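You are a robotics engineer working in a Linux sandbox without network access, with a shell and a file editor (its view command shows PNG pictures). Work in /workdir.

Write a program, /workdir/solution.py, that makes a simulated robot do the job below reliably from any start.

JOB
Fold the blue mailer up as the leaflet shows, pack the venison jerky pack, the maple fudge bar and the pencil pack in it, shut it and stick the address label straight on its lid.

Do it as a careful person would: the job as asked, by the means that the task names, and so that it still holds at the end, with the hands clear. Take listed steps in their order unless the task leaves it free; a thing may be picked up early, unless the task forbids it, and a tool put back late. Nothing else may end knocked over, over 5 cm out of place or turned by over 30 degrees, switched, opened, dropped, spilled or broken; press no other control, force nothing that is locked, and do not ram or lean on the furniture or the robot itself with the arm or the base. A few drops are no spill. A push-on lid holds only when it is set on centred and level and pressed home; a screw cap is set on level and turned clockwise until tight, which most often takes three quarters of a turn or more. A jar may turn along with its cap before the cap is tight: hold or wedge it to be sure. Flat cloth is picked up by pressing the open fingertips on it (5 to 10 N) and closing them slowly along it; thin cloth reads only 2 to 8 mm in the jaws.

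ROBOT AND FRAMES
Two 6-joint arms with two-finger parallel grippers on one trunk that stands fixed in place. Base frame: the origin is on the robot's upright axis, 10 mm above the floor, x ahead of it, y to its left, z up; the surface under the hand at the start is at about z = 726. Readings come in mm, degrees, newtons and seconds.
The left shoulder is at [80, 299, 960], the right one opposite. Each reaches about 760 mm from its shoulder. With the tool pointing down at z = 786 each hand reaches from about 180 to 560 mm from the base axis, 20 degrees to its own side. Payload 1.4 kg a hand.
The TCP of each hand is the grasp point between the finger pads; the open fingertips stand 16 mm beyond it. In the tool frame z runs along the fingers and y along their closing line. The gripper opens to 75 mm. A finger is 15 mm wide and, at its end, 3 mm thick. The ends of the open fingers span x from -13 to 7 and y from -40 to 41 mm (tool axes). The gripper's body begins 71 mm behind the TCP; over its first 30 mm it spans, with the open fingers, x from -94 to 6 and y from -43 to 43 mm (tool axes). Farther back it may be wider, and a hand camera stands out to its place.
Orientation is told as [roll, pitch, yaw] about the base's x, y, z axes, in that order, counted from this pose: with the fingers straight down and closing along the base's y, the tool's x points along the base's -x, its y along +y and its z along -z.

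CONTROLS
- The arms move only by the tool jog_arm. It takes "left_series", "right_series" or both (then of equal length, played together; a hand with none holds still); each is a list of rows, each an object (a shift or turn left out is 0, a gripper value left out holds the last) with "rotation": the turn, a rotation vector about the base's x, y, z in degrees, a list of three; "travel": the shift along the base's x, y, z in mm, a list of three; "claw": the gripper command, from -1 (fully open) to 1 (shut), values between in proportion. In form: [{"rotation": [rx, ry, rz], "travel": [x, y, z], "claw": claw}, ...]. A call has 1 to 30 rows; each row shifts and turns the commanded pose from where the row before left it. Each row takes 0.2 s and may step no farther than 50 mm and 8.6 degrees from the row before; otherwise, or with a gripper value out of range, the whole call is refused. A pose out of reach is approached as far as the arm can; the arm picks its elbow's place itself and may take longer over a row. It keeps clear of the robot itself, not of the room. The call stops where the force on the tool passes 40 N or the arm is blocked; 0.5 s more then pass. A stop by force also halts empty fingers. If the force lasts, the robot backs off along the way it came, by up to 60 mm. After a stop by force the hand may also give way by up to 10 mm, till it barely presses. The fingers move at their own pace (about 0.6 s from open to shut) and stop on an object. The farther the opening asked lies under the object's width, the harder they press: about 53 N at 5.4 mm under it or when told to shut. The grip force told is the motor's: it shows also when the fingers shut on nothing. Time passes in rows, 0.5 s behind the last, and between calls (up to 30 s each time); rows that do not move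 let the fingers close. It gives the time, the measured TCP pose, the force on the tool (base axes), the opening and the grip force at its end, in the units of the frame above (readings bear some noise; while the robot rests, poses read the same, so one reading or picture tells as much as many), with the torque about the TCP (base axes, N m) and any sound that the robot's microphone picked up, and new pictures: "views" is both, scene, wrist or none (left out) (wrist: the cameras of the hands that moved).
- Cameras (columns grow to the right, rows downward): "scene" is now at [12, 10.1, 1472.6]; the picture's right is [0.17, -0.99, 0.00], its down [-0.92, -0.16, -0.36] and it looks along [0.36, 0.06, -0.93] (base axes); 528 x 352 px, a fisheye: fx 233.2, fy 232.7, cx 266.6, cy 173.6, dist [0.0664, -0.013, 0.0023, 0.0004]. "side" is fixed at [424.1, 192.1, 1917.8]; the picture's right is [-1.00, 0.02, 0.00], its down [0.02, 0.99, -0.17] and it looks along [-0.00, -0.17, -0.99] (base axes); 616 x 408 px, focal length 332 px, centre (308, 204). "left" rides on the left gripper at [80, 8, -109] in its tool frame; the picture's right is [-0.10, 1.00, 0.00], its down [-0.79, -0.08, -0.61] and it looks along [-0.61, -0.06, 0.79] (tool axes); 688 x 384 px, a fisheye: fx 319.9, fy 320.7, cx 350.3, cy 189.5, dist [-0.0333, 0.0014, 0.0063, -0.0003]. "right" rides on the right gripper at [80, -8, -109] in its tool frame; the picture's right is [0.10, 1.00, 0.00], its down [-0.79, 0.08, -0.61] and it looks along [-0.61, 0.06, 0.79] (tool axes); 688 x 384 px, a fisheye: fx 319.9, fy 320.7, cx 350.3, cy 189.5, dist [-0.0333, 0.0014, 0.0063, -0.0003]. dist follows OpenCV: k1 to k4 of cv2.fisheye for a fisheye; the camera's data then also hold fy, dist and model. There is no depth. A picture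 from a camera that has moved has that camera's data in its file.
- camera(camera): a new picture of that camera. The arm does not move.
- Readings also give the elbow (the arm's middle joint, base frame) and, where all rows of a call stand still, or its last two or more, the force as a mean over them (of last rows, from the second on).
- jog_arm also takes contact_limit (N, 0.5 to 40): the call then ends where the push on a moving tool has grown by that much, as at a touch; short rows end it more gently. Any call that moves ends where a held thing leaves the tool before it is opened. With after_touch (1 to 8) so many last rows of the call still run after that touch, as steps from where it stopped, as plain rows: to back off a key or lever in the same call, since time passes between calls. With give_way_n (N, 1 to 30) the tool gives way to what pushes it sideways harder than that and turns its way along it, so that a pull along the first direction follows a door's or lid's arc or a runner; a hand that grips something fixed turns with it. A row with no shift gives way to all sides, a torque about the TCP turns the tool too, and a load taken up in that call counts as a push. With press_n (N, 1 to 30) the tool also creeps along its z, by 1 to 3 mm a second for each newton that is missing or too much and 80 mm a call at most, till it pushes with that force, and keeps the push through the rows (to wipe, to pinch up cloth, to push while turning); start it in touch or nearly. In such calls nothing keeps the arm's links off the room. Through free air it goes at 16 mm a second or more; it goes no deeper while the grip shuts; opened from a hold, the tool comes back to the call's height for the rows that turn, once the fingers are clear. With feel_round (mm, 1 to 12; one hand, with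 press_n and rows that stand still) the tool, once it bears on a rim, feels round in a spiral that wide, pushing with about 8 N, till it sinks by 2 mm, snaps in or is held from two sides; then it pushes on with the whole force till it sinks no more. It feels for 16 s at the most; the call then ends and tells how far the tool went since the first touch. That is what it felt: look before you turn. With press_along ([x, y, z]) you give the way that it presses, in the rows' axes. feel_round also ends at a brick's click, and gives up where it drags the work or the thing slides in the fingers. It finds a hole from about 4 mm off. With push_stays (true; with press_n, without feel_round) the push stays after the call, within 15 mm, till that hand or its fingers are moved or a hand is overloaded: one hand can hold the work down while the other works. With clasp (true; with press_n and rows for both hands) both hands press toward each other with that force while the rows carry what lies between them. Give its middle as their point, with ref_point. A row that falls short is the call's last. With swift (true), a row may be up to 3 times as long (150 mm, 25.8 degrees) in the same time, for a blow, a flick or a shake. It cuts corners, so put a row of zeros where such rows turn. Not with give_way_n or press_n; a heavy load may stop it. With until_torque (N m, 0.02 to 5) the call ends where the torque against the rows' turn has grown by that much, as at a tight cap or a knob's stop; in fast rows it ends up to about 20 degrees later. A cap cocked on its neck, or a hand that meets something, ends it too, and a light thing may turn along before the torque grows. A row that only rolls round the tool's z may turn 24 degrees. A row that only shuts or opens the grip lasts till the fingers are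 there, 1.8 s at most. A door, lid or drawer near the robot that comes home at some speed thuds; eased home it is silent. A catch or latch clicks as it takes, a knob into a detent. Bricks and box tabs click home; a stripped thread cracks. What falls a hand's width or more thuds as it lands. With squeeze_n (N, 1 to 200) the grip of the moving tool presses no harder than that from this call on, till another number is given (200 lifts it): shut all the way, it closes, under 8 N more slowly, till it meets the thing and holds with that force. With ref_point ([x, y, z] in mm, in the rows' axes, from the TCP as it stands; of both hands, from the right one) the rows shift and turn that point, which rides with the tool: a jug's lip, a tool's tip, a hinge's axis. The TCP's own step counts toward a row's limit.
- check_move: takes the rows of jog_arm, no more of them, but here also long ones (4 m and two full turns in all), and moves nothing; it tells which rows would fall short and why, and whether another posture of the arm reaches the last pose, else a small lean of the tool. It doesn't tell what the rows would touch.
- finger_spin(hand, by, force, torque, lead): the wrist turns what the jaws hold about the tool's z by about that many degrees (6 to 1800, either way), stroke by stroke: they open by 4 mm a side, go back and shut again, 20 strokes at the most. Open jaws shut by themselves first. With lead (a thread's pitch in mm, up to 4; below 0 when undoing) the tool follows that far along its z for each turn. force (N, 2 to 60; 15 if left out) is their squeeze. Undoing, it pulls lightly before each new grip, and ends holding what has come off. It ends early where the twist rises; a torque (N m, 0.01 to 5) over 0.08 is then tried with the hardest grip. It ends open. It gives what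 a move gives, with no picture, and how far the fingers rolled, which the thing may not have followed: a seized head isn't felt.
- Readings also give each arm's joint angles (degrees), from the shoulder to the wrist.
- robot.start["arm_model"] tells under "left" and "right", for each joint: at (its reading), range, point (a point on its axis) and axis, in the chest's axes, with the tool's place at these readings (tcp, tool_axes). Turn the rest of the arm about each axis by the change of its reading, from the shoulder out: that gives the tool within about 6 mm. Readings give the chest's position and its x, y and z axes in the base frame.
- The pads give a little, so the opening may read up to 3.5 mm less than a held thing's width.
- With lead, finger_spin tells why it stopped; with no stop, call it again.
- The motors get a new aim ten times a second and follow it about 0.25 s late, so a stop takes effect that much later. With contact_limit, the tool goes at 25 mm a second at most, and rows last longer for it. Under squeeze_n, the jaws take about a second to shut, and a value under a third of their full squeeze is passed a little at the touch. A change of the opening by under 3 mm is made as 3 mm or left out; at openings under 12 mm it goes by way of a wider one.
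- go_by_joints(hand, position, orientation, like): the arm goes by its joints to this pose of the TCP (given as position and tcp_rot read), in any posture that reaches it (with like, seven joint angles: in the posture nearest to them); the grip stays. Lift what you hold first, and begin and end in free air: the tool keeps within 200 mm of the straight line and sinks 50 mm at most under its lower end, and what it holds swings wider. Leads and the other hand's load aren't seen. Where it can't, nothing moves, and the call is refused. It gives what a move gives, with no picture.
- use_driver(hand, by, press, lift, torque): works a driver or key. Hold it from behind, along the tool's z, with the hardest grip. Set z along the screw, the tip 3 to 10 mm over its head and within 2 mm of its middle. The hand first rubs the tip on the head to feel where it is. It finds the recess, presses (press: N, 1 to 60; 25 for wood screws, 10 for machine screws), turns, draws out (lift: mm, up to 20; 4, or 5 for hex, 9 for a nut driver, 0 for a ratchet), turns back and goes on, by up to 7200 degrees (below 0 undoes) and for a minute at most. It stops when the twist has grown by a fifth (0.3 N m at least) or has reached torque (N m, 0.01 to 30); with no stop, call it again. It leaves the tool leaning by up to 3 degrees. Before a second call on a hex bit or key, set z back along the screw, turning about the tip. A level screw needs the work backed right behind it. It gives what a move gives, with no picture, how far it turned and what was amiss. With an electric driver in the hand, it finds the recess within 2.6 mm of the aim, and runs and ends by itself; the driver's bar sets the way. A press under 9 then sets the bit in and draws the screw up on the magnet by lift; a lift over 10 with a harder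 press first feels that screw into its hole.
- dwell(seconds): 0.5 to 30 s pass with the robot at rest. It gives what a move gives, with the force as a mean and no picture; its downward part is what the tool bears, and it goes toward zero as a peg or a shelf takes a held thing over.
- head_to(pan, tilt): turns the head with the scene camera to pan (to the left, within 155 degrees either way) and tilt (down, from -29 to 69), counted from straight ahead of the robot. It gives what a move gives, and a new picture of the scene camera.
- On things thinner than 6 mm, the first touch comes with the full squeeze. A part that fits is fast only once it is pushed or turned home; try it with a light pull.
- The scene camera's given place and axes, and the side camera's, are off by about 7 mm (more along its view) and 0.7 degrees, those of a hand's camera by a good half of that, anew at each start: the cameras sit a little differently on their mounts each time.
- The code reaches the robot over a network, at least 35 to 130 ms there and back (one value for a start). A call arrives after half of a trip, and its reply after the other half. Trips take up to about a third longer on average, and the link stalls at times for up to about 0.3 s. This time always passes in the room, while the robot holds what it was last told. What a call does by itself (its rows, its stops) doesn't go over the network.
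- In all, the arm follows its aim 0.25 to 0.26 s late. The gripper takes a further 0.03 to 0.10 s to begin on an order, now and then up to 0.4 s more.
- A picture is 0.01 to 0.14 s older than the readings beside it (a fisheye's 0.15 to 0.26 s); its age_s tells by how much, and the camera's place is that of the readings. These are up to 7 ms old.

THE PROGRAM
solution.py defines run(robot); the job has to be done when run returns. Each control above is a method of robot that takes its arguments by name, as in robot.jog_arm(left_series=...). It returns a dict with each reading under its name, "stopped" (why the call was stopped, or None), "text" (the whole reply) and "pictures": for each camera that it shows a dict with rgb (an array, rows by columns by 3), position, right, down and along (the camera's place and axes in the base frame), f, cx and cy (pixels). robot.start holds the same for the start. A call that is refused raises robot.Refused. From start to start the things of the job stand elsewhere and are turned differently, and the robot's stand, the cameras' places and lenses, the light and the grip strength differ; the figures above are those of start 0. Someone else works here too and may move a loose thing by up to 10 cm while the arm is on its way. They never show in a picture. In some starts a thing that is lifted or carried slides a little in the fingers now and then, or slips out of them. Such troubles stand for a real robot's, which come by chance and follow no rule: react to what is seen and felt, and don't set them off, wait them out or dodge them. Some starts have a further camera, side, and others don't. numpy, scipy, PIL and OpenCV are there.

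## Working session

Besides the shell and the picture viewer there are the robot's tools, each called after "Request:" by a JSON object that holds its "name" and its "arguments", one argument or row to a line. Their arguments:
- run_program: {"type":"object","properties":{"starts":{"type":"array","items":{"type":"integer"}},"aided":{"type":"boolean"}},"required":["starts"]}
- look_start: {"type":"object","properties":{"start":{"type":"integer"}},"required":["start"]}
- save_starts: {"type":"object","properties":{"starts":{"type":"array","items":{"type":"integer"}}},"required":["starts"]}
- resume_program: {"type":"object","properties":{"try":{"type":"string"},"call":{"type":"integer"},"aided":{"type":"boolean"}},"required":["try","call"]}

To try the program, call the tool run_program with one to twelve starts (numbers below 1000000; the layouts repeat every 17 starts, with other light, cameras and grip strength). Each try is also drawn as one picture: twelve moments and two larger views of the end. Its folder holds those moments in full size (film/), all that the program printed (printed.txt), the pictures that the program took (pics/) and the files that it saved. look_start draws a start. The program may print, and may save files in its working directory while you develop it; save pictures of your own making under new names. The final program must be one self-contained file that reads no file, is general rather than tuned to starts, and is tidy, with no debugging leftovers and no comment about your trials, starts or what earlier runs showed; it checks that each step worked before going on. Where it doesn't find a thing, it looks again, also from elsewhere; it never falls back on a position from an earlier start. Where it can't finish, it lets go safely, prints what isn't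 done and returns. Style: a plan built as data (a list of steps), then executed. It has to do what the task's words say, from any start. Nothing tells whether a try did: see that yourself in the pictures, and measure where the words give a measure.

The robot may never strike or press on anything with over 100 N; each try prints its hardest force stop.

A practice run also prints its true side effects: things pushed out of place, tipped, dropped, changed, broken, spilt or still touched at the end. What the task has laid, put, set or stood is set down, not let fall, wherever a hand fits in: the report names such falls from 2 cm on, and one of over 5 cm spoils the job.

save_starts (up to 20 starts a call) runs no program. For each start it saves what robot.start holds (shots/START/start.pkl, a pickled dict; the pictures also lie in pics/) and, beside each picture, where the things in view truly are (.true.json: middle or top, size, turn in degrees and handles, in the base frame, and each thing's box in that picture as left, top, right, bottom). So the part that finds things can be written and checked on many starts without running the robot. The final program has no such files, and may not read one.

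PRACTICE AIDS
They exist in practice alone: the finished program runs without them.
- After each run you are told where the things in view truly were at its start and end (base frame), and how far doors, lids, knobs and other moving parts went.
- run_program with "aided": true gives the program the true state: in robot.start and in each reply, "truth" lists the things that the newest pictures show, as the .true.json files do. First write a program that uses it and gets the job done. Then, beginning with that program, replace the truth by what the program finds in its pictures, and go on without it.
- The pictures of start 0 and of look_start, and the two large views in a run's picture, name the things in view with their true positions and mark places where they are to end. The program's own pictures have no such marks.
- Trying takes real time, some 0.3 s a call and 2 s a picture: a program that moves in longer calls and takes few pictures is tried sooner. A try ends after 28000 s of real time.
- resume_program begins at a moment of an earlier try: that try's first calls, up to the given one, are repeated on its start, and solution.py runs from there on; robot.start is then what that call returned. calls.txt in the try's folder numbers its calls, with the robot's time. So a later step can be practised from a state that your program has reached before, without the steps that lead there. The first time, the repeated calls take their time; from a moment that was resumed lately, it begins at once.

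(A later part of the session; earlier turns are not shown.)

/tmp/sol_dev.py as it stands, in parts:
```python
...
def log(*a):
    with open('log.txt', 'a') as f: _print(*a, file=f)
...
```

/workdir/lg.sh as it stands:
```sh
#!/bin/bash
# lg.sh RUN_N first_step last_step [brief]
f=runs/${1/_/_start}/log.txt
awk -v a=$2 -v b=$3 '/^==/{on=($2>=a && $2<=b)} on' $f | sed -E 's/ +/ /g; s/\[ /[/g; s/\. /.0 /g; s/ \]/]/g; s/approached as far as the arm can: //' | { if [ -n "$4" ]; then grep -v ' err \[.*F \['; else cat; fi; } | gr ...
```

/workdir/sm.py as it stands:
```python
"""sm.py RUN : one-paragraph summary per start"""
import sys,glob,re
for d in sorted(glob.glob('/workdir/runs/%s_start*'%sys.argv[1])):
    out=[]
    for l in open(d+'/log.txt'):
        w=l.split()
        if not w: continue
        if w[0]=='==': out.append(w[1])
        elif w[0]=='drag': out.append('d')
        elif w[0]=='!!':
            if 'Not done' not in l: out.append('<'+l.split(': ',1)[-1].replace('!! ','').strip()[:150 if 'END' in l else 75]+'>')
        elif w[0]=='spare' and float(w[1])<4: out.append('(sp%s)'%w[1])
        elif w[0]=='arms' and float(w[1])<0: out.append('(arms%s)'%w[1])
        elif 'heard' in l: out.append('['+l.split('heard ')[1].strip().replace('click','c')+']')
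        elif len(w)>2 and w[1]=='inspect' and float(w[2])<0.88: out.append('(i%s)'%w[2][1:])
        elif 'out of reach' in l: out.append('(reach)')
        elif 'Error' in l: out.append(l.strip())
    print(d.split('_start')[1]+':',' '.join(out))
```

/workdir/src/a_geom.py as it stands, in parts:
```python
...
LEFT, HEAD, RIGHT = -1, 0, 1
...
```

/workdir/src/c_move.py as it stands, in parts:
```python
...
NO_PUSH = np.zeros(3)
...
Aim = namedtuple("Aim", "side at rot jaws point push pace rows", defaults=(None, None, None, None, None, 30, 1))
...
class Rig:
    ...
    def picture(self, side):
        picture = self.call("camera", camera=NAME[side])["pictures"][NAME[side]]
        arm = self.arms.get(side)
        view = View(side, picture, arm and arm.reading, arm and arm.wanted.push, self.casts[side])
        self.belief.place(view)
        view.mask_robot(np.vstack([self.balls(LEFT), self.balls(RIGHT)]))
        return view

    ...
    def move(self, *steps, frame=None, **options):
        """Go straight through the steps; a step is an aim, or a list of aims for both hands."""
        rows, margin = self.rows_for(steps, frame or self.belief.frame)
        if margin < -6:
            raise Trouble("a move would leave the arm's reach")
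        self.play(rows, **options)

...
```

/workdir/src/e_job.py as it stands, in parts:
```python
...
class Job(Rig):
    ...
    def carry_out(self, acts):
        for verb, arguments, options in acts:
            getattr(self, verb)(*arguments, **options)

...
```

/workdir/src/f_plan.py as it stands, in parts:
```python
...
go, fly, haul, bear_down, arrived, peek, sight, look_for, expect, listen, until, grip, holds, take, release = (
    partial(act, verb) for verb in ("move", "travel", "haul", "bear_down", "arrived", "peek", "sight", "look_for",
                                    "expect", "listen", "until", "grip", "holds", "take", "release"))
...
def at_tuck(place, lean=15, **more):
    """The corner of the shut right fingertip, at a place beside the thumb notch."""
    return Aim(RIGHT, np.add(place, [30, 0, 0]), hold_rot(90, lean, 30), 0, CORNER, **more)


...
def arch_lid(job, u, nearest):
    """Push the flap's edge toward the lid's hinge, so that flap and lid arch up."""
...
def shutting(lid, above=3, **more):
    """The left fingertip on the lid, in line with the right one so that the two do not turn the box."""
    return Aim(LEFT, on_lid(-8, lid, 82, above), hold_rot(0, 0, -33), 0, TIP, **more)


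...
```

```bash
cd /workdir && python3 sm.py 080; ./lg.sh 080_37 19 19
```

```text
34: 0 1 2 d d 3 4 5 6 7 8 9 d [c, c] 11 [c, c] 13 14 15 16 d 17 18 19 19 19 21 <END t1019 clicks 2 ven[-4, 10, 10] y-1 t0 map[-3, 9, 26] y-1 t0 pen[-4, 8, 42] y-1 t0 add[20, -3, 73] y-2 t2>
35: 0 1 2 d d 3 4 5 6 7 d 8 9 d [c, c] 11 d [c, c] 13 14 15 16 d 17 18 19 19 21 <END t1040 clicks 2 ven[-3, 9, 9] y0 t0 map[0, 7, 25] y0 t0 pen[-1, 8, 41] y0 t0 add[26, 0, 72] y-1 t2>
37: 0 1 2 3 d 4 5 6 7 8 9 [c, c] 11 [c, c] 13 14 15 16 d 17 18 19 19 21 <END t930 clicks 2 ven[-1, 9, 9] y-1 t0 map[-1, 7, 25] y-1 t0 pen[-4, 5, 41] y-1 t0 add[25, 0, 72] y0 t2>
38: 0 1 d 2 3 4 5 6 7 8 9 [c, c] 11 d [c, c] 13 13 13 15 16 d 17 18 19 19 19 d <the mailer is not where it was> 19 d <the mailer is not where it was> 19 <halt>
39: 0 1 d (reach) <settle right 87 [-0.   1.6  0.2]> 2 2 3 4 d 5 5 6 7 8 9 d [c, c] (reach) <settle left 292 [-0.6  0.9 -0.9]> 11 [c, c] 13 14 15 16 d 17 18 19 19 19 d <the mailer is not where it was> 19 d <a pose is out of reach> 19 <halt>
40: 0 1 d d (sp3) (reach) (reach) <a pose was out of reach> (reach) (reach) (reach) (reach) <settle right 108 [-3.7  1.3  2.4]> 1 d (reach) (reach) (reach) (reach) (reach) (reach) (reach) (reach) (reach) (reach) (reach) (reach) (reach) (reach) (reach) <settle right 150 [-3.3  1.7 -3. ]> 2 d 2 3 d 4 d 5 6 7 8 9 d [c, c] 11 [c, c] 13 14 15 16 d 17 18 19 19 (i.85) 19 d <settle right 573 [ -9.2  33.1 -30.6]> <the mailer is not where it was> 19 d <a pose is out of reach> 19 <halt>
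46: 0 1 d d 2 d d d d d (sp-8) (reach) (reach) (reach) <a pose was out of reach> <settle right 199 [ 0.3  1.  -0.4]> 2 d d d d d (sp-8) (reach) (reach) (reach) <a pose was out of reach> <settle right 294 [ 0.6  0.5 -0.5]> 2 d d d d d (sp-8) (reach) (reach) (reach) (reach) <a pose was out of reach> <settle right 390 [ 1.4 -0.2 -1.2]> 2 d d d d d (sp-8) (reach) (reach) (reach) (reach) <a pose was out of reach> <halt>
50: 0 1 d (reach) (reach) <a pose was out of reach> (reach) (reach) <settle right 89 [-0.4 -0.7 -1.4]> 1 d (reach) <settle right 117 [-1.2 -1.4 -1.3]> 2 2 3 4 d 5 6 7 8 9 d [c, c] 11 [c, c] 13 14 15 16 d 17 18 19 19 d <stopped in row 8 (right hand): the force on the tool passed its limit at 42> <settle right 498 [  1.  -10.2   5.9]> 19 d <settle right 505 [-25.1  15.6 -16.2]> <the mailer is not where it was> 19 d d d d (sp3) 21 <END t1245 clicks 2 ven[0, 1, 9] y-5 t0 map[-1, 1, 25] y-5 t0 pen[-3, 1, 41] y-6 t0 add[15, -1, 72] y0 t2 liw=86>
== 19 tuck the flap in call 406 t782
 spare 52 lying 209
 410 peek [430.4 18.6 740.4 -90.2] err [0.4 -2.4 -0.6 -0.2] lwt 90/94 liw 90/86 fit 0.99
 411 t790 l [-93.0 14.6 75.2] err [2.0 -0.4 -0.8] F [-1.7 -3.2 2.1] g 0.0
 412 t791 l [-92.6 14.7 73.9] err [2.4 -0.3 -2.1] F [-1.4 0.5 17.6] g 0.0
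 413 t792 l [-92.7 13.2 73.1] err [2.3 -1.8 -2.9] F [-0.9 -0.0 23.6] g 0.0
 414 tf=111 l=48
 415 t801 r [30.7 -48.9 80.0] err [0.7 -2.4 -1.0] F [2.4 -5.3 -0.3] g 0.0
 416 tf=113
 416 t802 r [29.2 -47.8 60.7] err [-0.8 1.2 0.7] F [-0.1 0.7 3.0] g 0.0
 417 l=56
 417 t808 l [0.3 1.3 119.6] err [8.3 14.7 6.4] F [0.3 5.9 5.3] g 0.0
 418 penc[416, 23, 783] y95 t0 mapl[418, 21, 767] y95 t0 veni[420, 21, 751] y95 t0 blue[412, 19, 742] y-84 t0 l=58 tf=66 bw=90
 418 t810 l [-1.4 -8.8 109.7] err [6.6 8.3 4.4] F [-0.5 1.1 3.3] g 0.0
 418 t810 r [71.5 -90.8 139.5] err [1.5 -0.8 -0.5] F [-1.7 0.2 0.1] g 0.0
 419 l=86 tf=51
 419 t816 l [-2.6 -20.1 77.9] err [5.4 2.9 0.4] F [0.7 2.9 12.5] g 0.0
 420 l=68 tf=53
 420 t817 l [-6.4 -21.9 137.1] err [1.6 1.1 -0.4] F [0.1 0.7 -2.0] g 0.0
 426 inspect 0.97 [412.1 18.5 740.4 -84.0] err [0.1 -0.5 -0.6 0.0] lwt 90/93 liw 90/86 fit 0.95
== 19 tuck the flap in call 426 t824
 spare 49 lying 206
 430 peek [411.7 16.4 740.4 -84.3] err [-0.3 -2.6 -0.6 -0.3] lwt 90/93 liw 90/86 fit 0.99
 431 t838 l [-93.1 14.5 75.1] err [1.9 -0.5 -0.9] F [-1.6 -2.9 0.3] g 0.0
 432 t839 l [-93.8 15.3 74.2] err [1.2 0.3 -1.8] F [-0.8 -0.2 16.5] g 0.0
 433 t840 l [-94.2 12.9 72.7] err [0.8 -2.1 -3.3] F [-1.3 1.0 24.2] g 0.0
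 434 tf=113 l=49
 435 t848 r [31.1 -47.9 80.1] err [1.1 -1.4 -0.9] F [1.9 -5.1 0.1] g 0.0
 436 penc[416, 23, 783] y96 t0
 436 t850 r [29.6 -47.9 60.9] err [-0.4 1.1 0.9] F [-0.5 1.4 2.7] g 0.0
 437 l=57 bw=89
 437 t855 l [1.1 -0.6 119.0] err [9.1 12.7 5.9] F [1.4 4.8 4.4] g 0.0
 438 penc[402, 20, 783] y99 t0 mapl[404, 18, 767] y99 t0 veni[406, 18, 751] y99 t0 blue[398, 15, 742] y-80 t0 l=60 tf=106
 438 t858 l [-0.6 -9.0 109.7] err [7.4 8.1 4.3] F [-1.2 1.8 3.4] g 0.0
 438 t858 r [71.2 -90.2 138.9] err [1.2 -0.2 -1.1] F [-1.7 3.3 0.2] g 0.0
 439 blue[397, 15, 742] y-80 t0 l=91 tf=88
 439 t863 l [-6.5 -21.4 73.5] err [1.5 1.6 -4.0] F [0.7 2.3 9.2] g 0.0
 440 t864 l [-6.1 -22.6 137.3] err [1.9 0.4 -0.2] F [0.0 0.5 -1.9] g 0.0
 446 inspect 0.95 [397.8 14.4 740.4 -80.1] err [0.8 -0.6 -0.6 -0.1] lwt 90/94 liw 90/86 fit 0.87
```

```bash
cd /workdir && for r in runs/07[0-8]_start* runs/080_start*; do n=$(basename $r | sed 's/_start/_/'); if grep -q "== 19 " $r/printed.txt 2>/dev/null; then echo "--- $n"; ./lg.sh $n 19 19 | awk '/^== 19/{c++} c==1' | grep -v -E "peek|spare|inspect|^==" | tail -n +4 | head -9 | sed -E 's/(penc|mapl|veni)\[[^]]*\] y-?[0-9]+ t[0-9]+//g; s/ g 0.0//' | tr '\n' '|' | cut -c1-520; echo; fi; done
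```

```text
(no output)
```

```bash
cd /workdir && sed -n '/^def hand_balls/,/^def gap/p' src/a_geom.py; grep -n "PANELS\|OUTLINE" src/a_geom.py | head; sed -n '/the mailer/,$p' src/a_geom.py | head -90
```

```text
def hand_balls(opening):
    """Balls (x, y, z, radius) in the tool frame that together cover the hand."""
    balls = [(82, 0, -125, 24), (45, 0, -125, 14), (20, 0, -125, 14), (-44, 0, -135, 44), (-44, 0, -175, 50)]
    for y in SIDES:
        for rise in (5, 18, 32, 47, 62, 77):
            half = np.interp(rise, [0, 16, 41, 86], [1, 2, 5.5, 12.5])
            balls += [(x, y * (opening / 2 + half), 16 - rise, 7 + half / 2)
                      for x in np.linspace(-1, -rise, 1 + rise // 15)]
        balls += [(x, y * reach, -90, 20) for x in (-12, -44, -76) for reach in (15, max(28, opening / 2 + 4))]
    return np.array(balls)


def placed(balls, origin, axes):
    return np.c_[origin + balls[:, :3] @ axes.T, balls[:, 3]]


def arm_balls(posture, hand):
    p = posture.points
    links = np.vstack([np.linspace(p[j], p[j + 1], 7) for j in (1, 2, 3)])[2:]
    return np.vstack([placed(hand, posture.tcp, posture.rot), np.c_[links, np.full(len(links), 52)], [*posture.motor, 35]])


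def gap(balls, others):
259:PANELS = mailer_panels()
260:PARTS = list(PANELS)
268:    for number, (name, panel) in enumerate(PANELS.items()):
288:        panel = PANELS[name]
299:    for panel, rot, offset in zip(PANELS.values(), rots, offsets):
308:    for panel, rot, offset in zip(PANELS.values(), rots, offsets):
Lengths are in mm, angles in degrees, forces in N.  Work on the mailer is written
in its own frame: u to the right, v toward the lid, z up from the table.
"""
import itertools
import re
from collections import namedtuple
from contextlib import suppress
from functools import lru_cache, partial

import cv2
import numpy as np
from scipy.ndimage import distance_transform_edt, map_coordinates
from scipy.optimize import least_squares, minimize
from scipy.spatial import cKDTree
from scipy.spatial.distance import cdist
from scipy.spatial.transform import Rotation

LEFT, HEAD, RIGHT = -1, 0, 1
SIDES = (LEFT, RIGHT)
NAME = {LEFT: "left", HEAD: "scene", RIGHT: "right"}
RAD = np.pi / 180


class Trouble(Exception):
    """A step did not have the effect that it should."""


# ---------------------------------------------------------------- geometry

def rot_x(a):
    c, s = np.cos(a * RAD), np.sin(a * RAD)
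    return np.array([[1, 0, 0], [0, c, -s], [0, s, c]])


def rot_y(a):
    c, s = np.cos(a * RAD), np.sin(a * RAD)
    return np.array([[c, 0, s], [0, 1, 0], [-s, 0, c]])


def rot_z(a):
    c, s = np.cos(a * RAD), np.sin(a * RAD)
    return np.array([[c, -s, 0], [s, c, 0], [0, 0, 1]])


def from_rotvec(vector):
    return cv2.Rodrigues(np.asarray(vector, float) * RAD)[0]


def to_rotvec(matrix):
    return Rotation.from_matrix(matrix).as_rotvec(degrees=True)


def norm(vectors):
    return np.linalg.norm(vectors, axis=-1)


def unit(vectors):
    return vectors / (norm(vectors)[..., None] + 1e-9)


def wrap(angle, period=360):
    return (angle + period / 2) % period - period / 2


def lattice(low, high, pitch):
    """Points that fill a box, its faces included."""
    return np.array(list(itertools.product(
        *[np.linspace(a, b, int(np.ceil((b - a) / pitch)) + 1) for a, b in zip(low, high)])))


def climb(merit, start, steps, tolerance):
    """The nearby point at which the merit is highest."""
    simplex = np.vstack([start, start + np.diag(steps)])
    options = {"initial_simplex": simplex, "xatol": tolerance, "fatol": np.inf, "maxfev": 150}
    return minimize(lambda point: -merit(point), start, method="Nelder-Mead", options=options).x


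def turns(axes, points):
    """Twists (6 x n) of turning by one degree about each axis through its point."""
    axes = np.atleast_2d(axes)
    return RAD * np.hstack([axes, np.cross(points, axes)]).T


def shifts(axes):
    """Twists (6 x n) of shifting by one mm along each axis."""
    return np.hstack([np.zeros_like(axes), axes]).T


class Frame:
    """An upright frame: its origin in the base frame and its turn about z."""
```

```bash
cd /workdir && cat lg.sh; ls runs | tail -12; ls runs/080_start37* | head -20; sed -n '225,317p' src/a_geom.py; cat src/z_dev.py
```

```text
#!/bin/bash
# lg.sh RUN_N first_step last_step [brief]
f=runs/${1/_/_start}/log.txt
awk -v a=$2 -v b=$3 '/^==/{on=($2>=a && $2<=b)} on' $f | sed -E 's/ +/ /g; s/\[ /[/g; s/\. /.0 /g; s/ \]/]/g; s/approached as far as the arm can: //' | { if [ -n "$4" ]; then grep -v ' err \[.*F \['; else cat; fi; } | grep -v -E '\[-?2[67][0-9]\.[0-9] -[23][0-9.]* 1[89]' | cut -c1-160
078_start30
078_start31
078_start33
079_start3
080_start34
080_start35
080_start37
080_start38
080_start39
080_start40
080_start46
080_start50
calls.txt
film
film.png
log.txt
p004_s.pkl
p006_l.pkl
p008_l.pkl
p010_l.pkl
p012_l.pkl
p014_l.pkl
p016_l.pkl
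p018_l.pkl
p020_l.pkl
p022_l.pkl
p024_l.pkl
p026_l.pkl
p028_l.pkl
p031_s.pkl
p033_r.pkl
p035_r.pkl
Panel = namedtuple("Panel", "parent pivot axis outline cut")


def mailer_panels():
    """The blank's panels.  An outline runs anticlockwise; 'c' marks its cut edges."""
    def across(*half):
        return [*half, *[(-u, v) for u, v in reversed(half)]]

    middle = {
        "base": (None, (0, 0), (0, 0), across((98.2, -59), (98.2, 59)), "...."),
        "front": ("base", (0, -59), (-1, 0), across((96, -131.5), (96, -59)), "...c"),
        "back": ("base", (0, 59), (1, 0), across((96, 59), (96, 132)), "...."),
        "lid": ("back", (0, 132), (1, 0), across((88, 132), (88, 246.5)), "...."),
        "tuck": ("lid", (0, 246.5), (1, 0), across((82.3, 246.5), (82.3, 291), (77.5, 305), (63, 311.7)), "ccccccc."),
    }
    paired = {
        "front ear": ("front", 95, [(95, -129.4), (124, -128.3), (150, -114), (150, -60.4), (95, -60.4)], "cccc."),
        "back ear": ("back", 95, [(95, 60.4), (150, 60.4), (150, 114), (124, 128.3), (95, 129.4)], "cccc."),
        "wing": ("lid", 87, [(87, 134), (97, 136), (110, 141.5), (122, 149.5), (138, 166), (151, 184),
                             (151, 218), (87, 239.7)], "ccccccc."),
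        "outer": ("base", 98.2, [(98.2, -60.4), (171.2, -60.4), (171.2, 60.4), (98.2, 60.4)], "c.c."),
        "ridge": ("outer", 171.2, [(171.2, -60.4), (178, -56), (178, 56), (171.2, 60.4)], "c.c."),
        "inner": ("ridge", 178, [(178, -56), (248.3, -53.5), (248.3, 53.5), (178, 56)], "ccc."),
    }
    panels = {name: Panel(parent, np.array([*pivot, 0.0]), np.array([*axis, 0.0]), np.array(outline), cut)
              for name, (parent, pivot, axis, outline, cut) in middle.items()}
    for side, (name, (parent, u, outline, cut)) in itertools.product(SIDES, paired.items()):
        if side == LEFT:
            outline, cut = [(-a, b) for a, b in reversed(outline)], cut[-2::-1] + cut[-1]
        panels[name, side] = Panel((parent, side) if parent in paired else parent, np.array([side * u, 0.0, 0]),
                                   np.array([0.0, -side, 0]), np.array(outline), cut)
    return panels


PANELS = mailer_panels()
PARTS = list(PANELS)
COVERS = {"base": lattice([-62, -20, 0], [62, 34, 50], 130),  # where the packs and the label come to hide the blue
          "lid": lattice([-16, 142, -2], [58, 240, -2], 130)}


def edge_samples():
    """Points along all panel edges: panel number, place, outward normal, whether cut."""
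    rows = []
    for number, (name, panel) in enumerate(PANELS.items()):
        for a, b, kind in zip(panel.outline, np.roll(panel.outline, -1, axis=0), panel.cut):
            length, (du, dv) = norm(b - a), unit(b - a)
            for s in np.linspace(3.5, length - 3.5, int(length / 5.5)) if length > 10 else ():
                u, v = a + s * np.array([du, dv])
                notch = name == "front" and abs(u) < 13
                tab = abs(u) > 247 and 19 < abs(v) < 45
                if not (notch or tab):
                    rows.append((number, u, v, 0, dv, -du, 0, kind == "c"))
    rows = np.array(rows)
    return rows[:, 0].astype(int), rows[:, 1:4], rows[:, 4:7], rows[:, 7] > 0


EDGE_PANEL, EDGE_POINT, EDGE_NORMAL, EDGE_CUT = edge_samples()


def panel_poses(frame, angles):
    """For each panel the turn and shift that take the flat blank's points to the base frame."""
    rots, offsets = [frame.axes], [frame.origin + [0, 0, CARD / 2]]
    for name, angle in zip(PARTS[1:], angles):
        panel = PANELS[name]
        parent = PARTS.index(panel.parent)
        fold = from_rotvec(panel.axis * angle)
        rots.append(rots[parent] @ fold)
        offsets.append(offsets[parent] + rots[parent] @ (panel.pivot - fold @ panel.pivot))
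    return np.array(rots), np.array(offsets)


def card_points(rots, offsets):
    """Points spread over all panels."""
    points = []
    for panel, rot, offset in zip(PANELS.values(), rots, offsets):
        low, high = panel.outline.min(0), panel.outline.max(0)
        points.append(offset + lattice(low, high, 14) @ rot[:, :2].T)
    return np.vstack(points)


def card_depth(eye, rays, rots, offsets):
    """How far each ray goes till it meets a panel; infinite where it meets none."""
    depth = np.full(len(rays), np.inf)
    for panel, rot, offset in zip(PANELS.values(), rots, offsets):
        start, way = (eye - offset) @ rot, rays @ rot
        along = -start[2] / (way[:, 2] + 1e-12)
        hit = start[:2] + along[:, None] * way[:, :2]
        sides = np.roll(panel.outline, -1, axis=0) - panel.outline
        outward = sides[:, ::-1] * [1, -1]
        inside = (hit @ outward.T <= (panel.outline * outward).sum(1)).all(1) & (along > 0)
        depth = np.where(inside, np.minimum(depth, along), depth)
    return depth



# ================================================================ development wrapper
import pickle, base64, zlib, time, traceback
np.set_printoptions(precision=1, suppress=True, linewidth=220)
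TN = {'front': 'front wall', 'back': 'back wall', 'lid': 'lid', 'tuck': 'tuck flap', 'front ear': 'front ear', 'back ear': 'back ear', 'wing': 'lid wing', 'outer': 'outer wall', 'ridge': 'wall top', 'inner': 'inner wall'}
def tname(p): return 'blue mailer ' + (TN[p] if isinstance(p, str) else NAME[p[1]] + ' ' + TN[p[0]])
def short(n): return ''.join(w[0] for w in n.split()[2:])
def log(*a):
    with open('log.txt', 'a') as f: _print(*a, file=f)
_print = print
def print(*a):
    log('!!', *a); SAID.append(a)
    if SAID[-4:].count(a) > 3 and 'tries' in DEV: raise Halt
SAID = []
class Halt(BaseException): pass
_Job = Job
class Job(_Job):
    n = 0; t = 0; T = {}; cur = None
    def call(self, control, **k):
        r = super().call(control, **k); self.n += 1; self.t = r.get('t', self.t); out = []
        for t in r.get('truth') or []:
            old = self.T.get(t['name'], {})
            if 'now' in t:
                if abs(t['now'] - old.get('now', 0)) > 1.5: out.append('%s=%.0f' % (short(t['name']), t['now']))
            elif 'tilt' in t and old and any(t[k] != old[k] for k in ('centre', 'yaw', 'tilt')): out.insert(0, '%s%s y%.0f t%s' % (t['name'][:4], [int(x) for x in t['centre']], t['yaw'], t['tilt']))
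            self.T[t['name']] = t
        if r.get('stopped') or 'out of reach' in r['text']: out.append(str([l[:160] for l in r['text'].split('\n') if 'stopped' in l or 'reach' in l][:2])); open('text%03d.txt' % self.n, 'w').write(r['text'] + repr(k))
        if r.get('heard'): out.append('heard ' + str(r['heard']))
        if out: log('     ', self.n, ' '.join(out))
        return r
    def move(self, *steps, frame=None, **k):
        F = frame or self.belief.frame
        try: return super().move(*steps, frame=frame, **k)
        finally:
            for s in sorted({a.side for st in steps for a in ([st] if isinstance(st, Aim) else st)}):
                a = self.arms[s]; w = forward(s, self.belief.from_reading(s, a.wanted.reading, a.wanted.push)); p = self.place_of(s, F)
                log('  ', self.n, 't%.0f' % self.t, NAME[s][0], p, 'err', p - F.to_local(w.tcp + w.rot @ a.wanted.point), 'F', a.force @ F.axes, 'g', a.opening)
            if self.cur in DEV.get('film', ()):
                for s in DEV.get('cams', SIDES): self.picture(s)
    def play(self, rows, **k):
        rows = list(rows); cur = {s: a.wanted for s, a in self.arms.items()}; m = 99
        for row in rows:
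            cur.update(row); A, B = [arm_balls(forward(s, cur[s].reading), hand_balls(round(cur[s].jaws))) for s in SIDES]
            m = min(m, (cdist(A[:, :3], B[:, :3]) - B[:, 3] - A[:, 3:]).min())
        if m < 18: log('   arms %.0f' % m)
        return super().play(rows, **k)
    def picture(self, side):
        v = super().picture(side)
        if 'fake' not in self.robot.start:
            pickle.dump(dict(side=side, picture=v.picture, reading=v.reading, push=v.push, cast=self.casts[side], balls=np.vstack([self.balls(LEFT), self.balls(RIGHT)]), mean=self.belief.mean.copy(), mounts=self.belief.mounts, T=dict(self.T), step=self.cur), open('p%03d_%s.pkl' % (self.n, NAME[side][0]), 'wb'))
        return v
    def report(self, tag):
        B = self.belief; t = self.T.get('blue mailer'); f = np.r_[B.frame.origin, B.frame.yaw]
        log('  ', self.n, tag, f, 'err', f - [*t['centre'], t['yaw']] + [0, 0, 1, 0] if t else '', ' '.join('%s %.0f/%.0f' % (short(tname(p)), B.angle(p), self.T.get(tname(p), {}).get('now', np.nan)) for p in PARTS[1:] if abs(B.angle(p) - self.T.get(tname(p), {}).get('now', 0)) > 3), 'fit %.2f' % FIT[0])
    def peek(self, *a):
        try: super().peek(*a)
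        finally: self.report('peek')
    def inspect(self, *a):
        try: super().inspect(*a)
        finally: self.report('inspect %.2f' % self.belief.agreement(self.views or []))
    def spot(self, thing, view):
        f = super().spot(thing, view); t = self.T.get(thing.name)
        log('  ', self.n, 'spot', thing.name[:5], NAME[view.side][0], f and (np.r_[f.origin[:2] - t['centre'][:2], wrap(f.yaw - t['yaw'], 180)] if t else np.r_[f.origin, f.yaw])); return f
    def settle(self, side):
        if 'travel' in [f.name for f in traceback.extract_stack()]: log('!! settle', NAME[side], self.n, self.arms[side].lag)
        super().settle(side)
    def shift(self, goal):
        log('   drag to', goal.origin, round(goal.yaw)); super().shift(goal)
    def haul(self, aims, acts):
        bp = self.better_place
        def f(n, e):
            g = bp(n, e); F = g or self.belief.frame
            if g: log('   drag to', g.origin, '%.0fH' % g.yaw)
            log('   spare %.0f' % n[0].spare(F, self), 'lying %.0f' % self.clutter.distance(card_points(*panel_poses(F, self.belief.mean[88:]))).min()); del self.better_place; return g
        self.better_place = f; super().haul(aims, acts)
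    def make_room(self, coming):
        super().make_room(coming); log('   spare %.0f' % Needs(coming[0]).spare(self.belief.frame, self), 'lying %.0f' % self.clutter.distance(card_points(*self.belief.poses())).min())
    def perform(self, plan):
        left = super().perform(plan); T = self.T
        if T:
            F = Frame(T['blue mailer']['centre'], T['blue mailer']['yaw'])
            log('!! END t%.0f clicks %d' % (self.t, self.clicks), *['%s%s y%.0f t%s' % (n.name[:3], np.int32(F.to_local(np.array(T[n.name]['centre']))).tolist(), wrap(T[n.name]['yaw'] - F.yaw, 180), T[n.name]['tilt']) for n in [*PACKS, LABEL]], *['%s=%.0f' % (short(n), t['now']) for n, t in T.items() if 'now' in t and abs(t['now'] - 90) > 4])
        return left
    def attempt(self, step, later):
        self.cur = PLAN.index(step)
        S = {k: v for k, v in vars(self).items() if k not in ('robot', 'views', 'arms', 'belief', 'places', 'facts', 'taken')}; S['facts'] = [getattr(f, 'name', f) for f in self.facts]
        S['clutter'] = np.int16(self.clutter.heights); S['T'] = dict(self.T)
        pickle.dump((S, vars(self.belief), {s: {**vars(a), 'wanted': tuple(a.wanted)} for s, a in self.arms.items()}, {k.name: (f.origin, f.yaw) for k, f in self.places.items()}), open('state_%02d_%03d.pkl' % (self.cur, self.n), 'wb'))
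        log('== %d %s  call %d t%.0f' % (self.cur, step.name, self.n, self.t))
        if self.cur >= DEV.get('stop', 99): raise Halt
        TRIES[self.cur] = TRIES.get(self.cur, 0) + 1
        if TRIES[self.cur] > DEV.get('tries', 19) + 2 * ('pack' in step.name): raise Halt
        super().attempt(step, later)
FIT = [0]; TRIES = {}
_update = Belief.update
def _upd(self, *a):
    FIT[0] = _update(self, *a); return FIT[0]
Belief.update = _upd
def restore(job, state):
    S, B, A, P = state; vars(job).update(S); vars(job.belief).update(B); job.clutter = Clutter(job.clutter, job.belief.table)
    for s in SIDES: vars(job.arms[s]).update(A[s]); job.arms[s].wanted = Row(*A[s]['wanted'])
    N = {t.name: t for t in [*PACKS, LABEL]}; job.places = {N[k]: Frame(*f) for k, f in P.items()}; job.facts = {N.get(f, f) for f in job.facts}; job.taken = None; job.clicks = DEV.get('clicks', job.clicks)
_run = run
def run(robot):
    try:
        if 'state' not in DEV: return _run(robot)
        job = Job.__new__(Job); job.robot = robot; job.belief = Belief(None); job.arms = {s: Arm.__new__(Arm) for s in SIDES}; job.views = type('V', (list,), {'__bool__': lambda s: True})(); job.earlier = None
        restore(job, pickle.loads(zlib.decompress(base64.b64decode(DEV['state']))))
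        job.earlier = job.belief.mean.copy()
        if 'experiment' in globals(): return experiment(job)
        for step in job.perform(PLAN[DEV.get('at', job.cur):]): print('Not done:', step.name)
    except Halt: log('!! halt')
    except Exception: log(traceback.format_exc()); _print("CRASHED, see log.txt")
```

```bash
cd /workdir && for r in runs/07[0-8]_start* runs/080_start*; do n=$(basename $r | sed 's/_start/_/'); if grep -q "== 19 " $r/log.txt 2>/dev/null; then echo -n "$n: "; ./lg.sh $n 19 19 | awk '/^== 19/{c++} c==1' | grep -v -E "peek|spare|inspect|^==|l \[-9[0-9]" | head -8 | sed -E 's/(penc|mapl|veni)\[[^]]*\] y-?[0-9]+ t[0-9]+//g; s/ g 0.0//; s/ err \[[^]]*\]//; s/^ [0-9]+ //; s/t[0-9]+ //' | tr '\n' '|' | cut -c1-300; echo; fi; done
```

```text
076_15: tf=112|r [33.6 -47.9 79.0] F [1.8 -5.1 0.0]|r [31.3 -47.5 60.2] F [-1.8 2.0 2.4]|   blue[450, -27, 743] y-85 l=53|l [-63.0 7.1 109.2] F [0.1 3.5 2.6]|   blue[444, -29, 743] y-77 l=52 tf=61|l [-61.7 0.4 105.4] F [0.3 2.2 1.7]|r [71.4 -92.7 139.2] F [-2.0 3.0 -0.8]|

076_6:  tf=112 l=48|r [29.1 -46.8 79.6] F [0.4 -6.0 0.4]|tf=114|r [27.9 -45.1 61.0] F [0.5 1.8 3.4]|l=56|l [-64.1 9.7 112.0] F [2.4 9.1 3.9]|   blue[458, -38, 736] y-83 tf=67|l [-63.0 -1.7 107.7] F [-0.2 -1.0 1.7]|

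078_17:  tf=111 l=49|r [32.1 -48.5 80.4] F [1.2 -4.8 1.3]| tf=114|r [30.7 -47.0 61.2] F [0.3 1.0 4.6]|l=66|l [-64.3 -5.7 109.1] F [-0.6 0.0 3.0]|   blue[422, -36, 732] y-96 l=71 tf=102|l [-64.0 -5.2 101.7] F [-1.1 -2.1 4.3]|

078_19: blue[424, -48, 734] y-95 tf=112 l=46||r [28.6 -47.5 83.2] F [1.2 -5.4 0.4]|r [28.2 -48.3 62.9] F [-1.2 0.9 4.6]|l=53|l [-61.8 14.6 111.5] F [0.2 5.0 5.9]|   blue[414, -44, 734] y-81 l=49 tf=60|l [-63.5 4.5 103.1] F [-0.2 0.3 2.5]|

078_25:  tf=110 l=48|r [30.5 -48.5 80.4] F [0.1 -4.9 0.9]|tf=113|r [29.4 -46.8 61.4] F [-0.3 -0.6 4.6]| blue[424, -39, 742] y-94 l=63|l [-67.1 -7.3 113.5] F [-2.5 -2.4 6.1]|   blue[425, -41, 742] y-93 l=69 tf=102|l [-67.0 -6.0 103.4] F [0.3 -1.1 4.0]|

078_30: tf=111 l=47|r [30.6 -48.2 80.9] F [1.6 -5.5 0.6]|tf=113|r [29.1 -47.4 61.0] F [-0.4 1.1 3.3]| tf=115 l=61|l [-64.0 -1.4 111.7] F [-0.8 -0.3 6.6]|   blue[419, -30, 743] y-91 l=68 tf=103 fw=89|l [-64.3 -3.3 102.3] F [-0.8 -1.5 4.2]|

078_31: tf=111 l=47|r [29.2 -47.7 81.6] F [1.1 -5.1 0.4]|r [27.7 -47.4 61.1] F [2.9 -2.9 3.3]|l=54|l [-61.8 13.2 112.0] F [-0.1 2.7 4.9]|   blue[414, -40, 739] y-79 l=49 tf=59 bw=90|l [-63.1 4.6 102.2] F [0.1 -0.4 3.5]|r [68.9 -90.6 139.2] F [-2.5 2.6 0.3]|

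078_33: blue[422, -37, 738] y-94 tf=110 l=48|r [29.6 -48.4 79.9] F [2.5 -5.1 0.4]|tf=113|r [26.9 -47.1 61.3] F [-0.5 2.3 3.2]|l=65|l [-65.1 -7.6 110.2] F [-0.2 -0.2 4.2]|   blue[423, -39, 738] y-94 l=70 tf=102|l [-64.9 -7.5 100.9] F [-1.9 -5.0 2.6]|

080_34:   tf=110 l=48||r [28.6 -48.8 79.6] F [0.7 -4.8 0.4]|tf=113|r [27.0 -47.8 61.5] F [0.5 1.7 5.7]|l=55|l [-1.6 4.7 119.1] F [-0.1 5.8 5.1]|   blue[404, -9, 741] y-83 tf=66 bw=90|

080_35: tf=111 l=48|blue[425, -22, 740] y-90 t0|r [29.8 -47.7 81.2] F [0.9 -5.0 0.3]|r [28.7 -47.3 62.2] F [1.0 -0.6 6.1]|l=56|l [-1.4 0.5 120.7] F [0.4 5.6 5.6]|   blue[407, -25, 740] y-84 tf=66|l [-3.1 -9.5 110.7] F [-0.8 1.1 2.0]|

080_37: tf=111 l=48|r [30.7 -48.9 80.0] F [2.4 -5.3 -0.3]|tf=113|r [29.2 -47.8 60.7] F [-0.1 0.7 3.0]|l=56|l [0.3 1.3 119.6] F [0.3 5.9 5.3]|   blue[412, 19, 742] y-84 l=58 tf=66 bw=90|l [-1.4 -8.8 109.7] F [-0.5 1.1 3.3]|

080_38: tf=111 l=48|r [28.3 -49.1 77.5] F [3.1 -5.7 0.4]|tf=114|r [26.5 -46.8 59.4] F [-1.7 2.0 3.2]|l=55|l [-0.2 0.5 119.4] F [0.6 6.7 5.7]|   blue[381, 10, 742] y-67 l=37 tf=78|l [-4.7 -9.5 109.0] F [-1.6 2.5 2.5]|

080_39:   tf=112 l=47|r [28.7 -47.2 79.8] F [2.2 -5.6 0.0]|r [27.0 -46.6 61.3] F [-0.5 1.1 3.4]|l=54|l [-0.0 2.6 120.9] F [-0.3 6.6 5.8]|   blue[379, 4, 743] y-65 l=34 tf=72|l [-4.9 -9.0 109.5] F [-1.0 2.2 2.1]|r [70.2 -96.1 135.7] F [-1.7 1.5 -1.1]|

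080_40:  tf=111 l=47|r [30.9 -47.9 79.9] F [1.8 -4.9 0.2]|tf=114|r [28.8 -45.4 62.0] F [1.0 0.6 5.9]|l=55|l [-0.2 1.9 117.9] F [0.2 6.1 5.7]|   blue[385, 5, 732] y-66 l=38 tf=73|l [-3.5 -8.9 107.5] F [-0.3 0.7 3.5]|

080_50: | blue[424, -10, 742] y-88 tf=111 l=48|r [30.4 -48.0 80.5] F [0.4 -6.3 0.3]|tf=112|r [28.2 -47.1 61.3] F [0.5 -0.6 5.4]|blue[424, -10, 742] y-87 l=55|l [-0.9 0.7 121.6] F [0.5 5.7 5.3]|   blue[384, -28, 742] y-67 l=38 tf=68|
```

```bash
cd /workdir && cat mk.py; cat show.py; grep -n "def hold_rot" -A12 src/a_geom.py; grep -n "TIP\b.*=\|CORNER.*=" src/a_geom.py src/c_move.py
```

```text
"""mk.py [final] [from=RUN_startN:STEP] [stop=N] [tries=N] [film=3,4] [cams=-1,1]"""
import sys,glob,base64,zlib,py_compile
F=sorted(glob.glob('/workdir/src/[a-y]_*.py')); s=''.join(open(f).read() for f in F); D={}; X=''
for a in sys.argv[1:]:
    k,_,v=a.partition('=')
    if k=='from':
        r,st=v.split(':'); st,_,i=st.partition('.'); f=sorted(glob.glob(f'/workdir/runs/{r.replace("_","_start")}/state_{int(st):02d}_*.pkl'))[int(i or 0)]
        D['state']=base64.b64encode(zlib.compress(open(f,'rb').read())).decode(); print('resume',f.split('/')[-2],'call',int(f[:-4].split('_')[-1]))
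    elif k=='exp': X=open(v).read()
    elif k!='final': D[k]=eval(v+',') if k in('film','cams') else eval(v)
if 'final' not in sys.argv: s+='\nDEV = %r\n'%D+open('/workdir/src/z_dev.py').read()+X
open('/workdir/solution.py','w').write(s); py_compile.compile('/workdir/solution.py',doraise=True)
import runpy; runpy.run_path('/workdir/solution.py')
"""show.py RUN_N cols scale [-e] calls... (a-b ranges, optional :lrs)"""
from t0 import *
run='/workdir/runs/'+sys.argv[1].replace('_','_start'); ims=[]; edges='-e' in sys.argv
for sp in sys.argv[4:]:
    if sp=='-e': continue
    if '_' in sp: run='/workdir/runs/'+sp.replace('_','_start'); continue
    k,_,cs=sp.partition(':'); a,_,b=k.partition('-')
    for f in sorted(glob.glob(run+'/p*.pkl')):
        n=int(f.split('/')[-1][1:-6])
        if int(a)<=n<=int(b or a) and f[-5] in (cs or 'lrs'):
            B,v=pic(f); im=draw(B,v) if edges else v.picture['rgb'][:,:,::-1].copy()
            im=cv2.rotate(im,1) if v.side else cv2.resize(im[50:242,92:436],(688,384),interpolation=cv2.INTER_CUBIC)
            cv2.putText(im,'%d%s'%(n,f[-5]),(4,30),0,1,(0,255,255),2); ims.append(im)
mont(ims,int(sys.argv[2]),float(sys.argv[3]))
216:def hold_rot(turn=0.0, front=0.0, right=0.0):
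217-    """Tool axes in a work frame: the camera looks from the front at no turn, and
218-    the wrist leans to the front and to the right by the given angles."""
219-    return rot_x(front) @ rot_y(right) @ rot_z(turn + 90) @ TOOL_DOWN
220-
221-
222-# ---------------------------------------------------------------- the mailer
223-
224-CARD = 2.4
225-Panel = namedtuple("Panel", "parent pivot axis outline cut")
226-
227-
228-def mailer_panels():
src/a_geom.py:107:TIP = np.array([0, 0, 16.0])
src/a_geom.py:108:CORNER = np.array([6, 0, 16.0])  # of the fingertips, on the camera's side
```

```bash
cd /workdir && cat src/c_move.py
```

```text
# ---------------------------------------------------------------- motion

UP = np.array([0, 0, 1.0])
NO_PUSH = np.zeros(3)
NO_LOAD = np.zeros((0, 4))
OPEN = 75

# Where a point of the tool is to go, and how hard it is to push there.  What is left out stays.
Aim = namedtuple("Aim", "side at rot jaws point push pace rows", defaults=(None, None, None, None, None, 30, 1))
Row = namedtuple("Row", "reading push jaws point")


def down(force):
    return np.array([0, 0, -force])


def backed(aim, distance, **more):
    """The aim, drawn back along the fingers."""
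    return aim._replace(at=aim.at - distance * aim.rot[:, 2], **more)


def joints_for(aim, frame):
    rot = frame.axes @ aim.rot
    return inverse(aim.side, frame.to_base(aim.at) - rot @ aim.point, rot)


class Clutter:
    """The things on the table, given as a map of their heights."""

    def __init__(self, heights, table):
        self.heights, self.corner, self.pitch = heights, MAP[0, 0] + [0, 0, table], 2 * MAP_PITCH
        solid = heights[::2, ::2, None] > np.arange(0, 400, self.pitch)
        self.field = np.full(solid.shape, 400.0)
        if solid.any():
            self.field = self.pitch * (distance_transform_edt(~solid) - distance_transform_edt(solid) + solid)

    def distance(self, points):
        """Negative inside a thing."""
        return map_coordinates(self.field, (points - self.corner).T / self.pitch, order=1, mode="nearest")


class Arm:
    """What one arm was last asked to do, and the commands that make it do so."""

    def __init__(self, side, reply):
        self.side = side
        self.jaws = reply[NAME[side] + "_grip_width"]
        self.read(reply)
        self.wanted = Row(self.reading, NO_PUSH, self.jaws, TIP)
        self.lead = np.zeros(6)
        self.sent = self.pose
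        self.adrift = False  # whether the robot's commanded pose may differ from the one sent

    def read(self, reply):
        self.pose = read_pose(reply, self.side)
        self.reading = inverse(self.side, *self.pose)[0]
        self.opening = reply[NAME[self.side] + "_grip_width"]
        self.force = np.array(reply[NAME[self.side] + "_ft_force"])
        self.torque = np.array(reply[NAME[self.side] + "_ft_torque"])

    def give_in(self):
        """After a stop the robot holds the pose that it reads."""
        self.wanted = self.wanted._replace(reading=self.reading, push=NO_PUSH)
        self.sent, self.lead, self.jaws = self.pose, np.zeros(6), None

    @property
    def lag(self):
        """The way from where the hand is to where it should be."""
        return forward(self.side, self.wanted.reading).tcp - self.pose[0]

    def command(self, row):
        """The pose to command so that the soft joints come to the row's pose with its push, or as near as they may."""
        arm = forward(self.side, row.reading)
        torques = push_torques(arm, arm.tcp + arm.rot @ row.point, row.push)
        self.lead = np.clip(self.lead + (row.reading - self.wanted.reading) / 2, -SERVO_LAG, SERVO_LAG)
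        joints = np.clip(row.reading + self.lead + torques / SERVO_STIFFNESS / RAD, *JOINT_RANGE.T)
        tcp, rot = forward(self.side, joints)[:2]
        for _ in range(10):
            if body_gaps(placed(hand_balls(round(row.jaws)), tcp, rot)).min() > 3:
                break
            tcp[0] += 1.5
        return tcp, rot

    def step(self, row):
        """One row of jog_arm toward the given one, and whether it gets there."""
        tcp, rot = self.command(row)
        travel, rotation = tcp - self.sent[0], to_rotvec(rot @ self.sent[1].T)
        excess = max(1, norm(travel) / 49, norm(rotation) / 8.4)
        travel, rotation = travel / excess, rotation / excess
        self.sent, self.wanted = (self.sent[0] + travel, from_rotvec(rotation) @ self.sent[1]), row
        step = {"travel": travel.tolist(), "rotation": rotation.tolist()}
        if row.jaws != self.jaws:
            self.jaws, step["claw"] = row.jaws, float(np.clip(1 - 2 * row.jaws / OPEN, -1, 1))
        return step, excess == 1

    def take_back(self, steps, shortfall):
        """The first of these steps has fallen short by so many mm, and the others have not been made."""
        shares = [min(1, shortfall / (norm(steps[0]["travel"]) + 1e-6))] + [1] * len(steps)
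        for step, share in reversed([*zip(steps, shares)]):
            self.sent = (self.sent[0] - np.multiply(step["travel"], share),
                         from_rotvec(np.multiply(step["rotation"], -share)) @ self.sent[1])
        self.jaws, self.adrift = None, True


class Rig:
    """Both arms and the cameras, moved in true coordinates."""

    def __init__(self, robot):
        self.robot = robot
        self.arms = {side: Arm(side, robot.start) for side in SIDES}
        mounts = {}
        for side, arm in self.arms.items():
            eye, axes = given_pose(robot.start["pictures"][NAME[side]])
            mounts[side] = (eye - arm.pose[0]) @ arm.pose[1], arm.pose[1].T @ axes
        self.belief = Belief(mounts)
        self.casts = dict.fromkeys(NAME, 1.0)
        self.clutter = Clutter(np.zeros(MAP.shape[:2]), 0)
        self.clicks = 0
        self.random = np.random.default_rng(0)

    def call(self, control, **arguments):
        try:
            reply = getattr(self.robot, control)(**arguments)
        except self.robot.Refused as refusal:
            raise Trouble(f"{control} was refused: {refusal}")
        if "left_position" in reply:
            for arm in self.arms.values():
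                arm.read(reply)
        self.clicks += str(reply.get("heard")).count("click")
        return reply

    def posture(self, side):
        arm = self.arms[side]
        return forward(side, self.belief.from_reading(side, arm.reading, arm.wanted.push))

    def balls(self, side):
        return arm_balls(self.posture(side), hand_balls(round(self.arms[side].opening)))

    def place_of(self, side, frame=None):
        arm = self.posture(side)
        return (frame or self.belief.frame).to_local(arm.tcp + arm.rot @ self.arms[side].wanted.point)

    def picture(self, side):
        picture = self.call("camera", camera=NAME[side])["pictures"][NAME[side]]
        arm = self.arms.get(side)
        view = View(side, picture, arm and arm.reading, arm and arm.wanted.push, self.casts[side])
        self.belief.place(view)
        view.mask_robot(np.vstack([self.balls(LEFT), self.balls(RIGHT)]))
        return view

    def play(self, rows, **options):
        """Send rows, each a dict by side.  Where a call merely ends early or falls short, it is taken up again."""
        rows, hitches = list(rows), 0
        while rows:
            series, numbers, done = {side: [] for row in rows for side in row}, [], 0
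            while done < len(rows) and len(numbers) < 30:
                steps = {side: self.arms[side].step(rows[done].get(side, self.arms[side].wanted)) for side in series}
                for side in series:
                    series[side].append(steps[side][0])
                numbers.append(done)
                done += all(arrived for _, arrived in steps.values())
            reply = self.call("jog_arm", **{NAME[side] + "_series": series[side] for side in series}, **options)
            let_go = re.search(r"stopped in row (\d+).*held thing left", reply["text"])
            short = re.search(r"(\w+) hand out of reach.*?row (\d+).*?short by ([\d.]+) mm", reply["text"])
            if reply["stopped"]:
                for side in SIDES if "force" in reply["stopped"] else series:
                    self.arms[side].give_in()
                if not let_go:
                    raise Trouble(reply["stopped"])
                hitches += 1
                done = numbers[int(let_go[1]) - 1] + (hitches > 3)
            elif short:
                hand, row, shortfall = short[1], int(short[2]) - 1, float(short[3])
                for side in series:
                    self.arms[side].take_back(series[side][row:], shortfall * (NAME[side] == hand))
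                if shortfall > 25:
                    raise Trouble("a pose was out of reach")
                done = numbers[row] + 1
            rows = rows[done:]

    def settle(self, side):
        """Bring the arm's commanded pose back to the one on record, from which short rows and pressing take it."""
        arm = self.arms[side]
        (tcp, rot), arm.adrift = arm.sent, False
        self.call("go_by_joints", hand=NAME[side], position=tcp.tolist(),
                  orientation=Rotation.from_matrix(rot @ TOOL_DOWN).as_euler("xyz", degrees=True).tolist())

    def resolve(self, aim, last, frame):
        """An aim's start and end in the base frame, each as place of the point, axes and push."""
        point = last.point if aim.point is None else np.array(aim.point, float)
        arm = forward(aim.side, self.belief.from_reading(aim.side, last.reading, last.push))
        start = arm.tcp + arm.rot @ point, arm.rot, last.push
        end = (start[0] if aim.at is None else frame.to_base(aim.at),
               start[1] if aim.rot is None else frame.axes @ aim.rot,
               start[2] if aim.push is None else frame.axes @ aim.push)
        return start, end, last._replace(point=point, jaws=last.jaws if aim.jaws is None else aim.jaws)

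    def rows_for(self, steps, frame):
        """Rows for straight moves through the steps, and the least margin of the joints."""
        last = {side: arm.wanted for side, arm in self.arms.items()}
        rows, margins = [], []
        for step in steps:
            aims = [step] if isinstance(step, Aim) else step
            legs = [(aim, *self.resolve(aim, last[aim.side], frame)) for aim in aims]
            count = int(np.ceil(max(
                max(aim.rows, norm(b[0] - a[0]) / aim.pace, norm(to_rotvec(b[1] @ a[1].T)) / 6, norm(b[2] - a[2]) / 9)
                for aim, a, b, _ in legs) - 0.02))
            for share in np.arange(1, count + 1) / count:
                for aim, a, b, row in legs:
                    rot = from_rotvec(share * to_rotvec(b[1] @ a[1].T)) @ a[1]
                    place, push = a[0] + share * (b[0] - a[0]), a[2] + share * (b[2] - a[2])
                    joints, margin = inverse(aim.side, place - rot @ row.point, rot)
                    last[aim.side] = row._replace(reading=self.belief.to_reading(aim.side, joints, push), push=push)
                    margins.append(margin)
                rows.append({aim.side: last[aim.side] for aim in aims})
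        return rows, min(margins)

    def move(self, *steps, frame=None, **options):
        """Go straight through the steps; a step is an aim, or a list of aims for both hands."""
        rows, margin = self.rows_for(steps, frame or self.belief.frame)
        if margin < -6:
            raise Trouble("a move would leave the arm's reach")
        self.play(rows, **options)

    def clearance_test(self, side, opening, load=NO_LOAD):
        """A function that tells how far the arm stays from everything at given joint angles."""
        card, others = cKDTree(card_points(*self.belief.poses())), self.balls(-side)
        hand = np.vstack([hand_balls(round(opening)), load])

        def clearance(joints):
            balls = arm_balls(forward(side, joints), hand)
            centres = balls[:, :3]
            distances = (card.query(centres, distance_upper_bound=120)[0], self.clutter.distance(centres),
                         centres[:, 2] - self.belief.table)
            return min((distances - balls[:, 3]).min(), gap(balls, others) - 10, self.belief.leeway(side, joints, hand)[1])

        return clearance

    def route(self, side, goal, clearance, room):
        """Joint angles, row by row, of a short way that keeps `room` from everything."""
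        limits = JOINT_RANGE.T + [[6], [-6]]
        corners = straight = np.linspace(self.belief.from_reading(side, self.arms[side].wanted.reading, NO_PUSH), goal, 4)
        at_start, at_goal = clearance(corners[0]), clearance(goal)
        best = None
        for attempt in range(400):
            trial = corners.copy()
            if attempt:
                which = (slice(1, 2), slice(2, 3), slice(1, 3))[attempt % 3]
                inward = (straight - corners)[which] * self.random.uniform(0, 0.5, 6) * (attempt % 2)
                jitter = self.random.normal(0, 2 + 16 * self.random.random() ** 2, 6)
                trial[which] = np.clip(trial[which] + inward + jitter, *limits)
            way = np.vstack([joint_steps(side, a, b) for a, b in zip(trial, trial[1:])])
            gone = np.cumsum(norm(np.diff(way, axis=0, prepend=trial[:1]) * [1, 1, 1, 0.5, 0.5, 0.4]))
            needed = np.minimum(room, np.minimum(at_start + gone, at_goal + gone[-1] - gone) - 4)
            lack = np.maximum(needed - [clearance(joints) for joints in way], 0)
            cost = np.sum(lack + lack ** 2 / 2) + gone[-1]
            if best is None or cost < best[0]:
                best, corners = (cost, way, lack.max()), trial
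            if best[2] < 3 + attempt / 40 and not 0 < attempt < 60:
                return best[1]
        raise Trouble("there is no free way for the arm")

    def travel(self, *aims, frame=None, room=25, load=NO_LOAD):
        """Take hands through free air to their aims, one after the other.  One that is in the other's way goes first."""
        trips = []
        for aim in aims:
            _, (place, rot, _), row = self.resolve(aim, self.arms[aim.side].wanted, frame or self.belief.frame)
            goal, margin = inverse(aim.side, place - rot @ row.point, rot)
            if margin < -6:
                raise Trouble("a pose is out of reach")
            between_arms = gap(arm_balls(forward(aim.side, goal), hand_balls(round(row.jaws))), self.balls(-aim.side))
            trips.append((max(0, 35 - between_arms), aim.side, row, goal))
        for _, side, row, goal in sorted(trips, key=lambda trip: trip[0]):
            arm = self.arms[side]
            way = self.route(side, goal, self.clearance_test(side, max(row.jaws, arm.opening), load), room)
            readings = [self.belief.to_reading(side, joints, NO_PUSH) for joints in [*way, goal, goal]]
            self.play({side: row._replace(reading=reading, push=NO_PUSH)} for reading in readings)
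            if arm.adrift or norm(arm.lag) > 7:
                self.settle(side)


def joint_steps(side, start, end):
    """Joint angles after start, up to end, about a brisk row apart."""
    poses = [forward(side, joints) for joints in np.linspace(start, end, 4)]
    rows = max(max(norm(b.tcp - a.tcp) / 40, norm(cv2.Rodrigues(b.rot @ a.rot.T)[0].T)[0] / (7.5 * RAD))
               for a, b in zip(poses, poses[1:]))
    return np.linspace(start, end, int(3 * rows) + 2)[1:]
```

```bash
cd /workdir && cat > exp/t1.py <<'E'

def experiment(job):
    job.carry_out([*arch_lid(job, 0, 106), expect({"lid": 55, "tuck": 112}),
            go(at_tuck([0, -46, 62], 20, pace=5), at_tuck([0, -49, 60], 20, push=NO_PUSH)),
            go(Aim(LEFT, push=NO_PUSH), Aim(LEFT, [-115, 20, 110]), shutting(0)._replace(at=[-115, 25, 160]), shutting(26), shutting(34))])
    for a in (44, 50, 54, 58, 62, 66, 70, 74):
        job.move([shutting(a, pace=3), Aim(RIGHT)])
        job.picture(RIGHT); job.picture(LEFT)
        log('lid', job.T['blue mailer lid']['now'], job.T['blue mailer tuck flap']['now'], job.T['blue mailer left lid wing']['now'], job.T['blue mailer right lid wing']['now'], job.T['blue mailer back wall']['now'])
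E
python3 mk.py from=080_37:19 exp=exp/t1.py
```

```text
resume 080_start37 call 406
```

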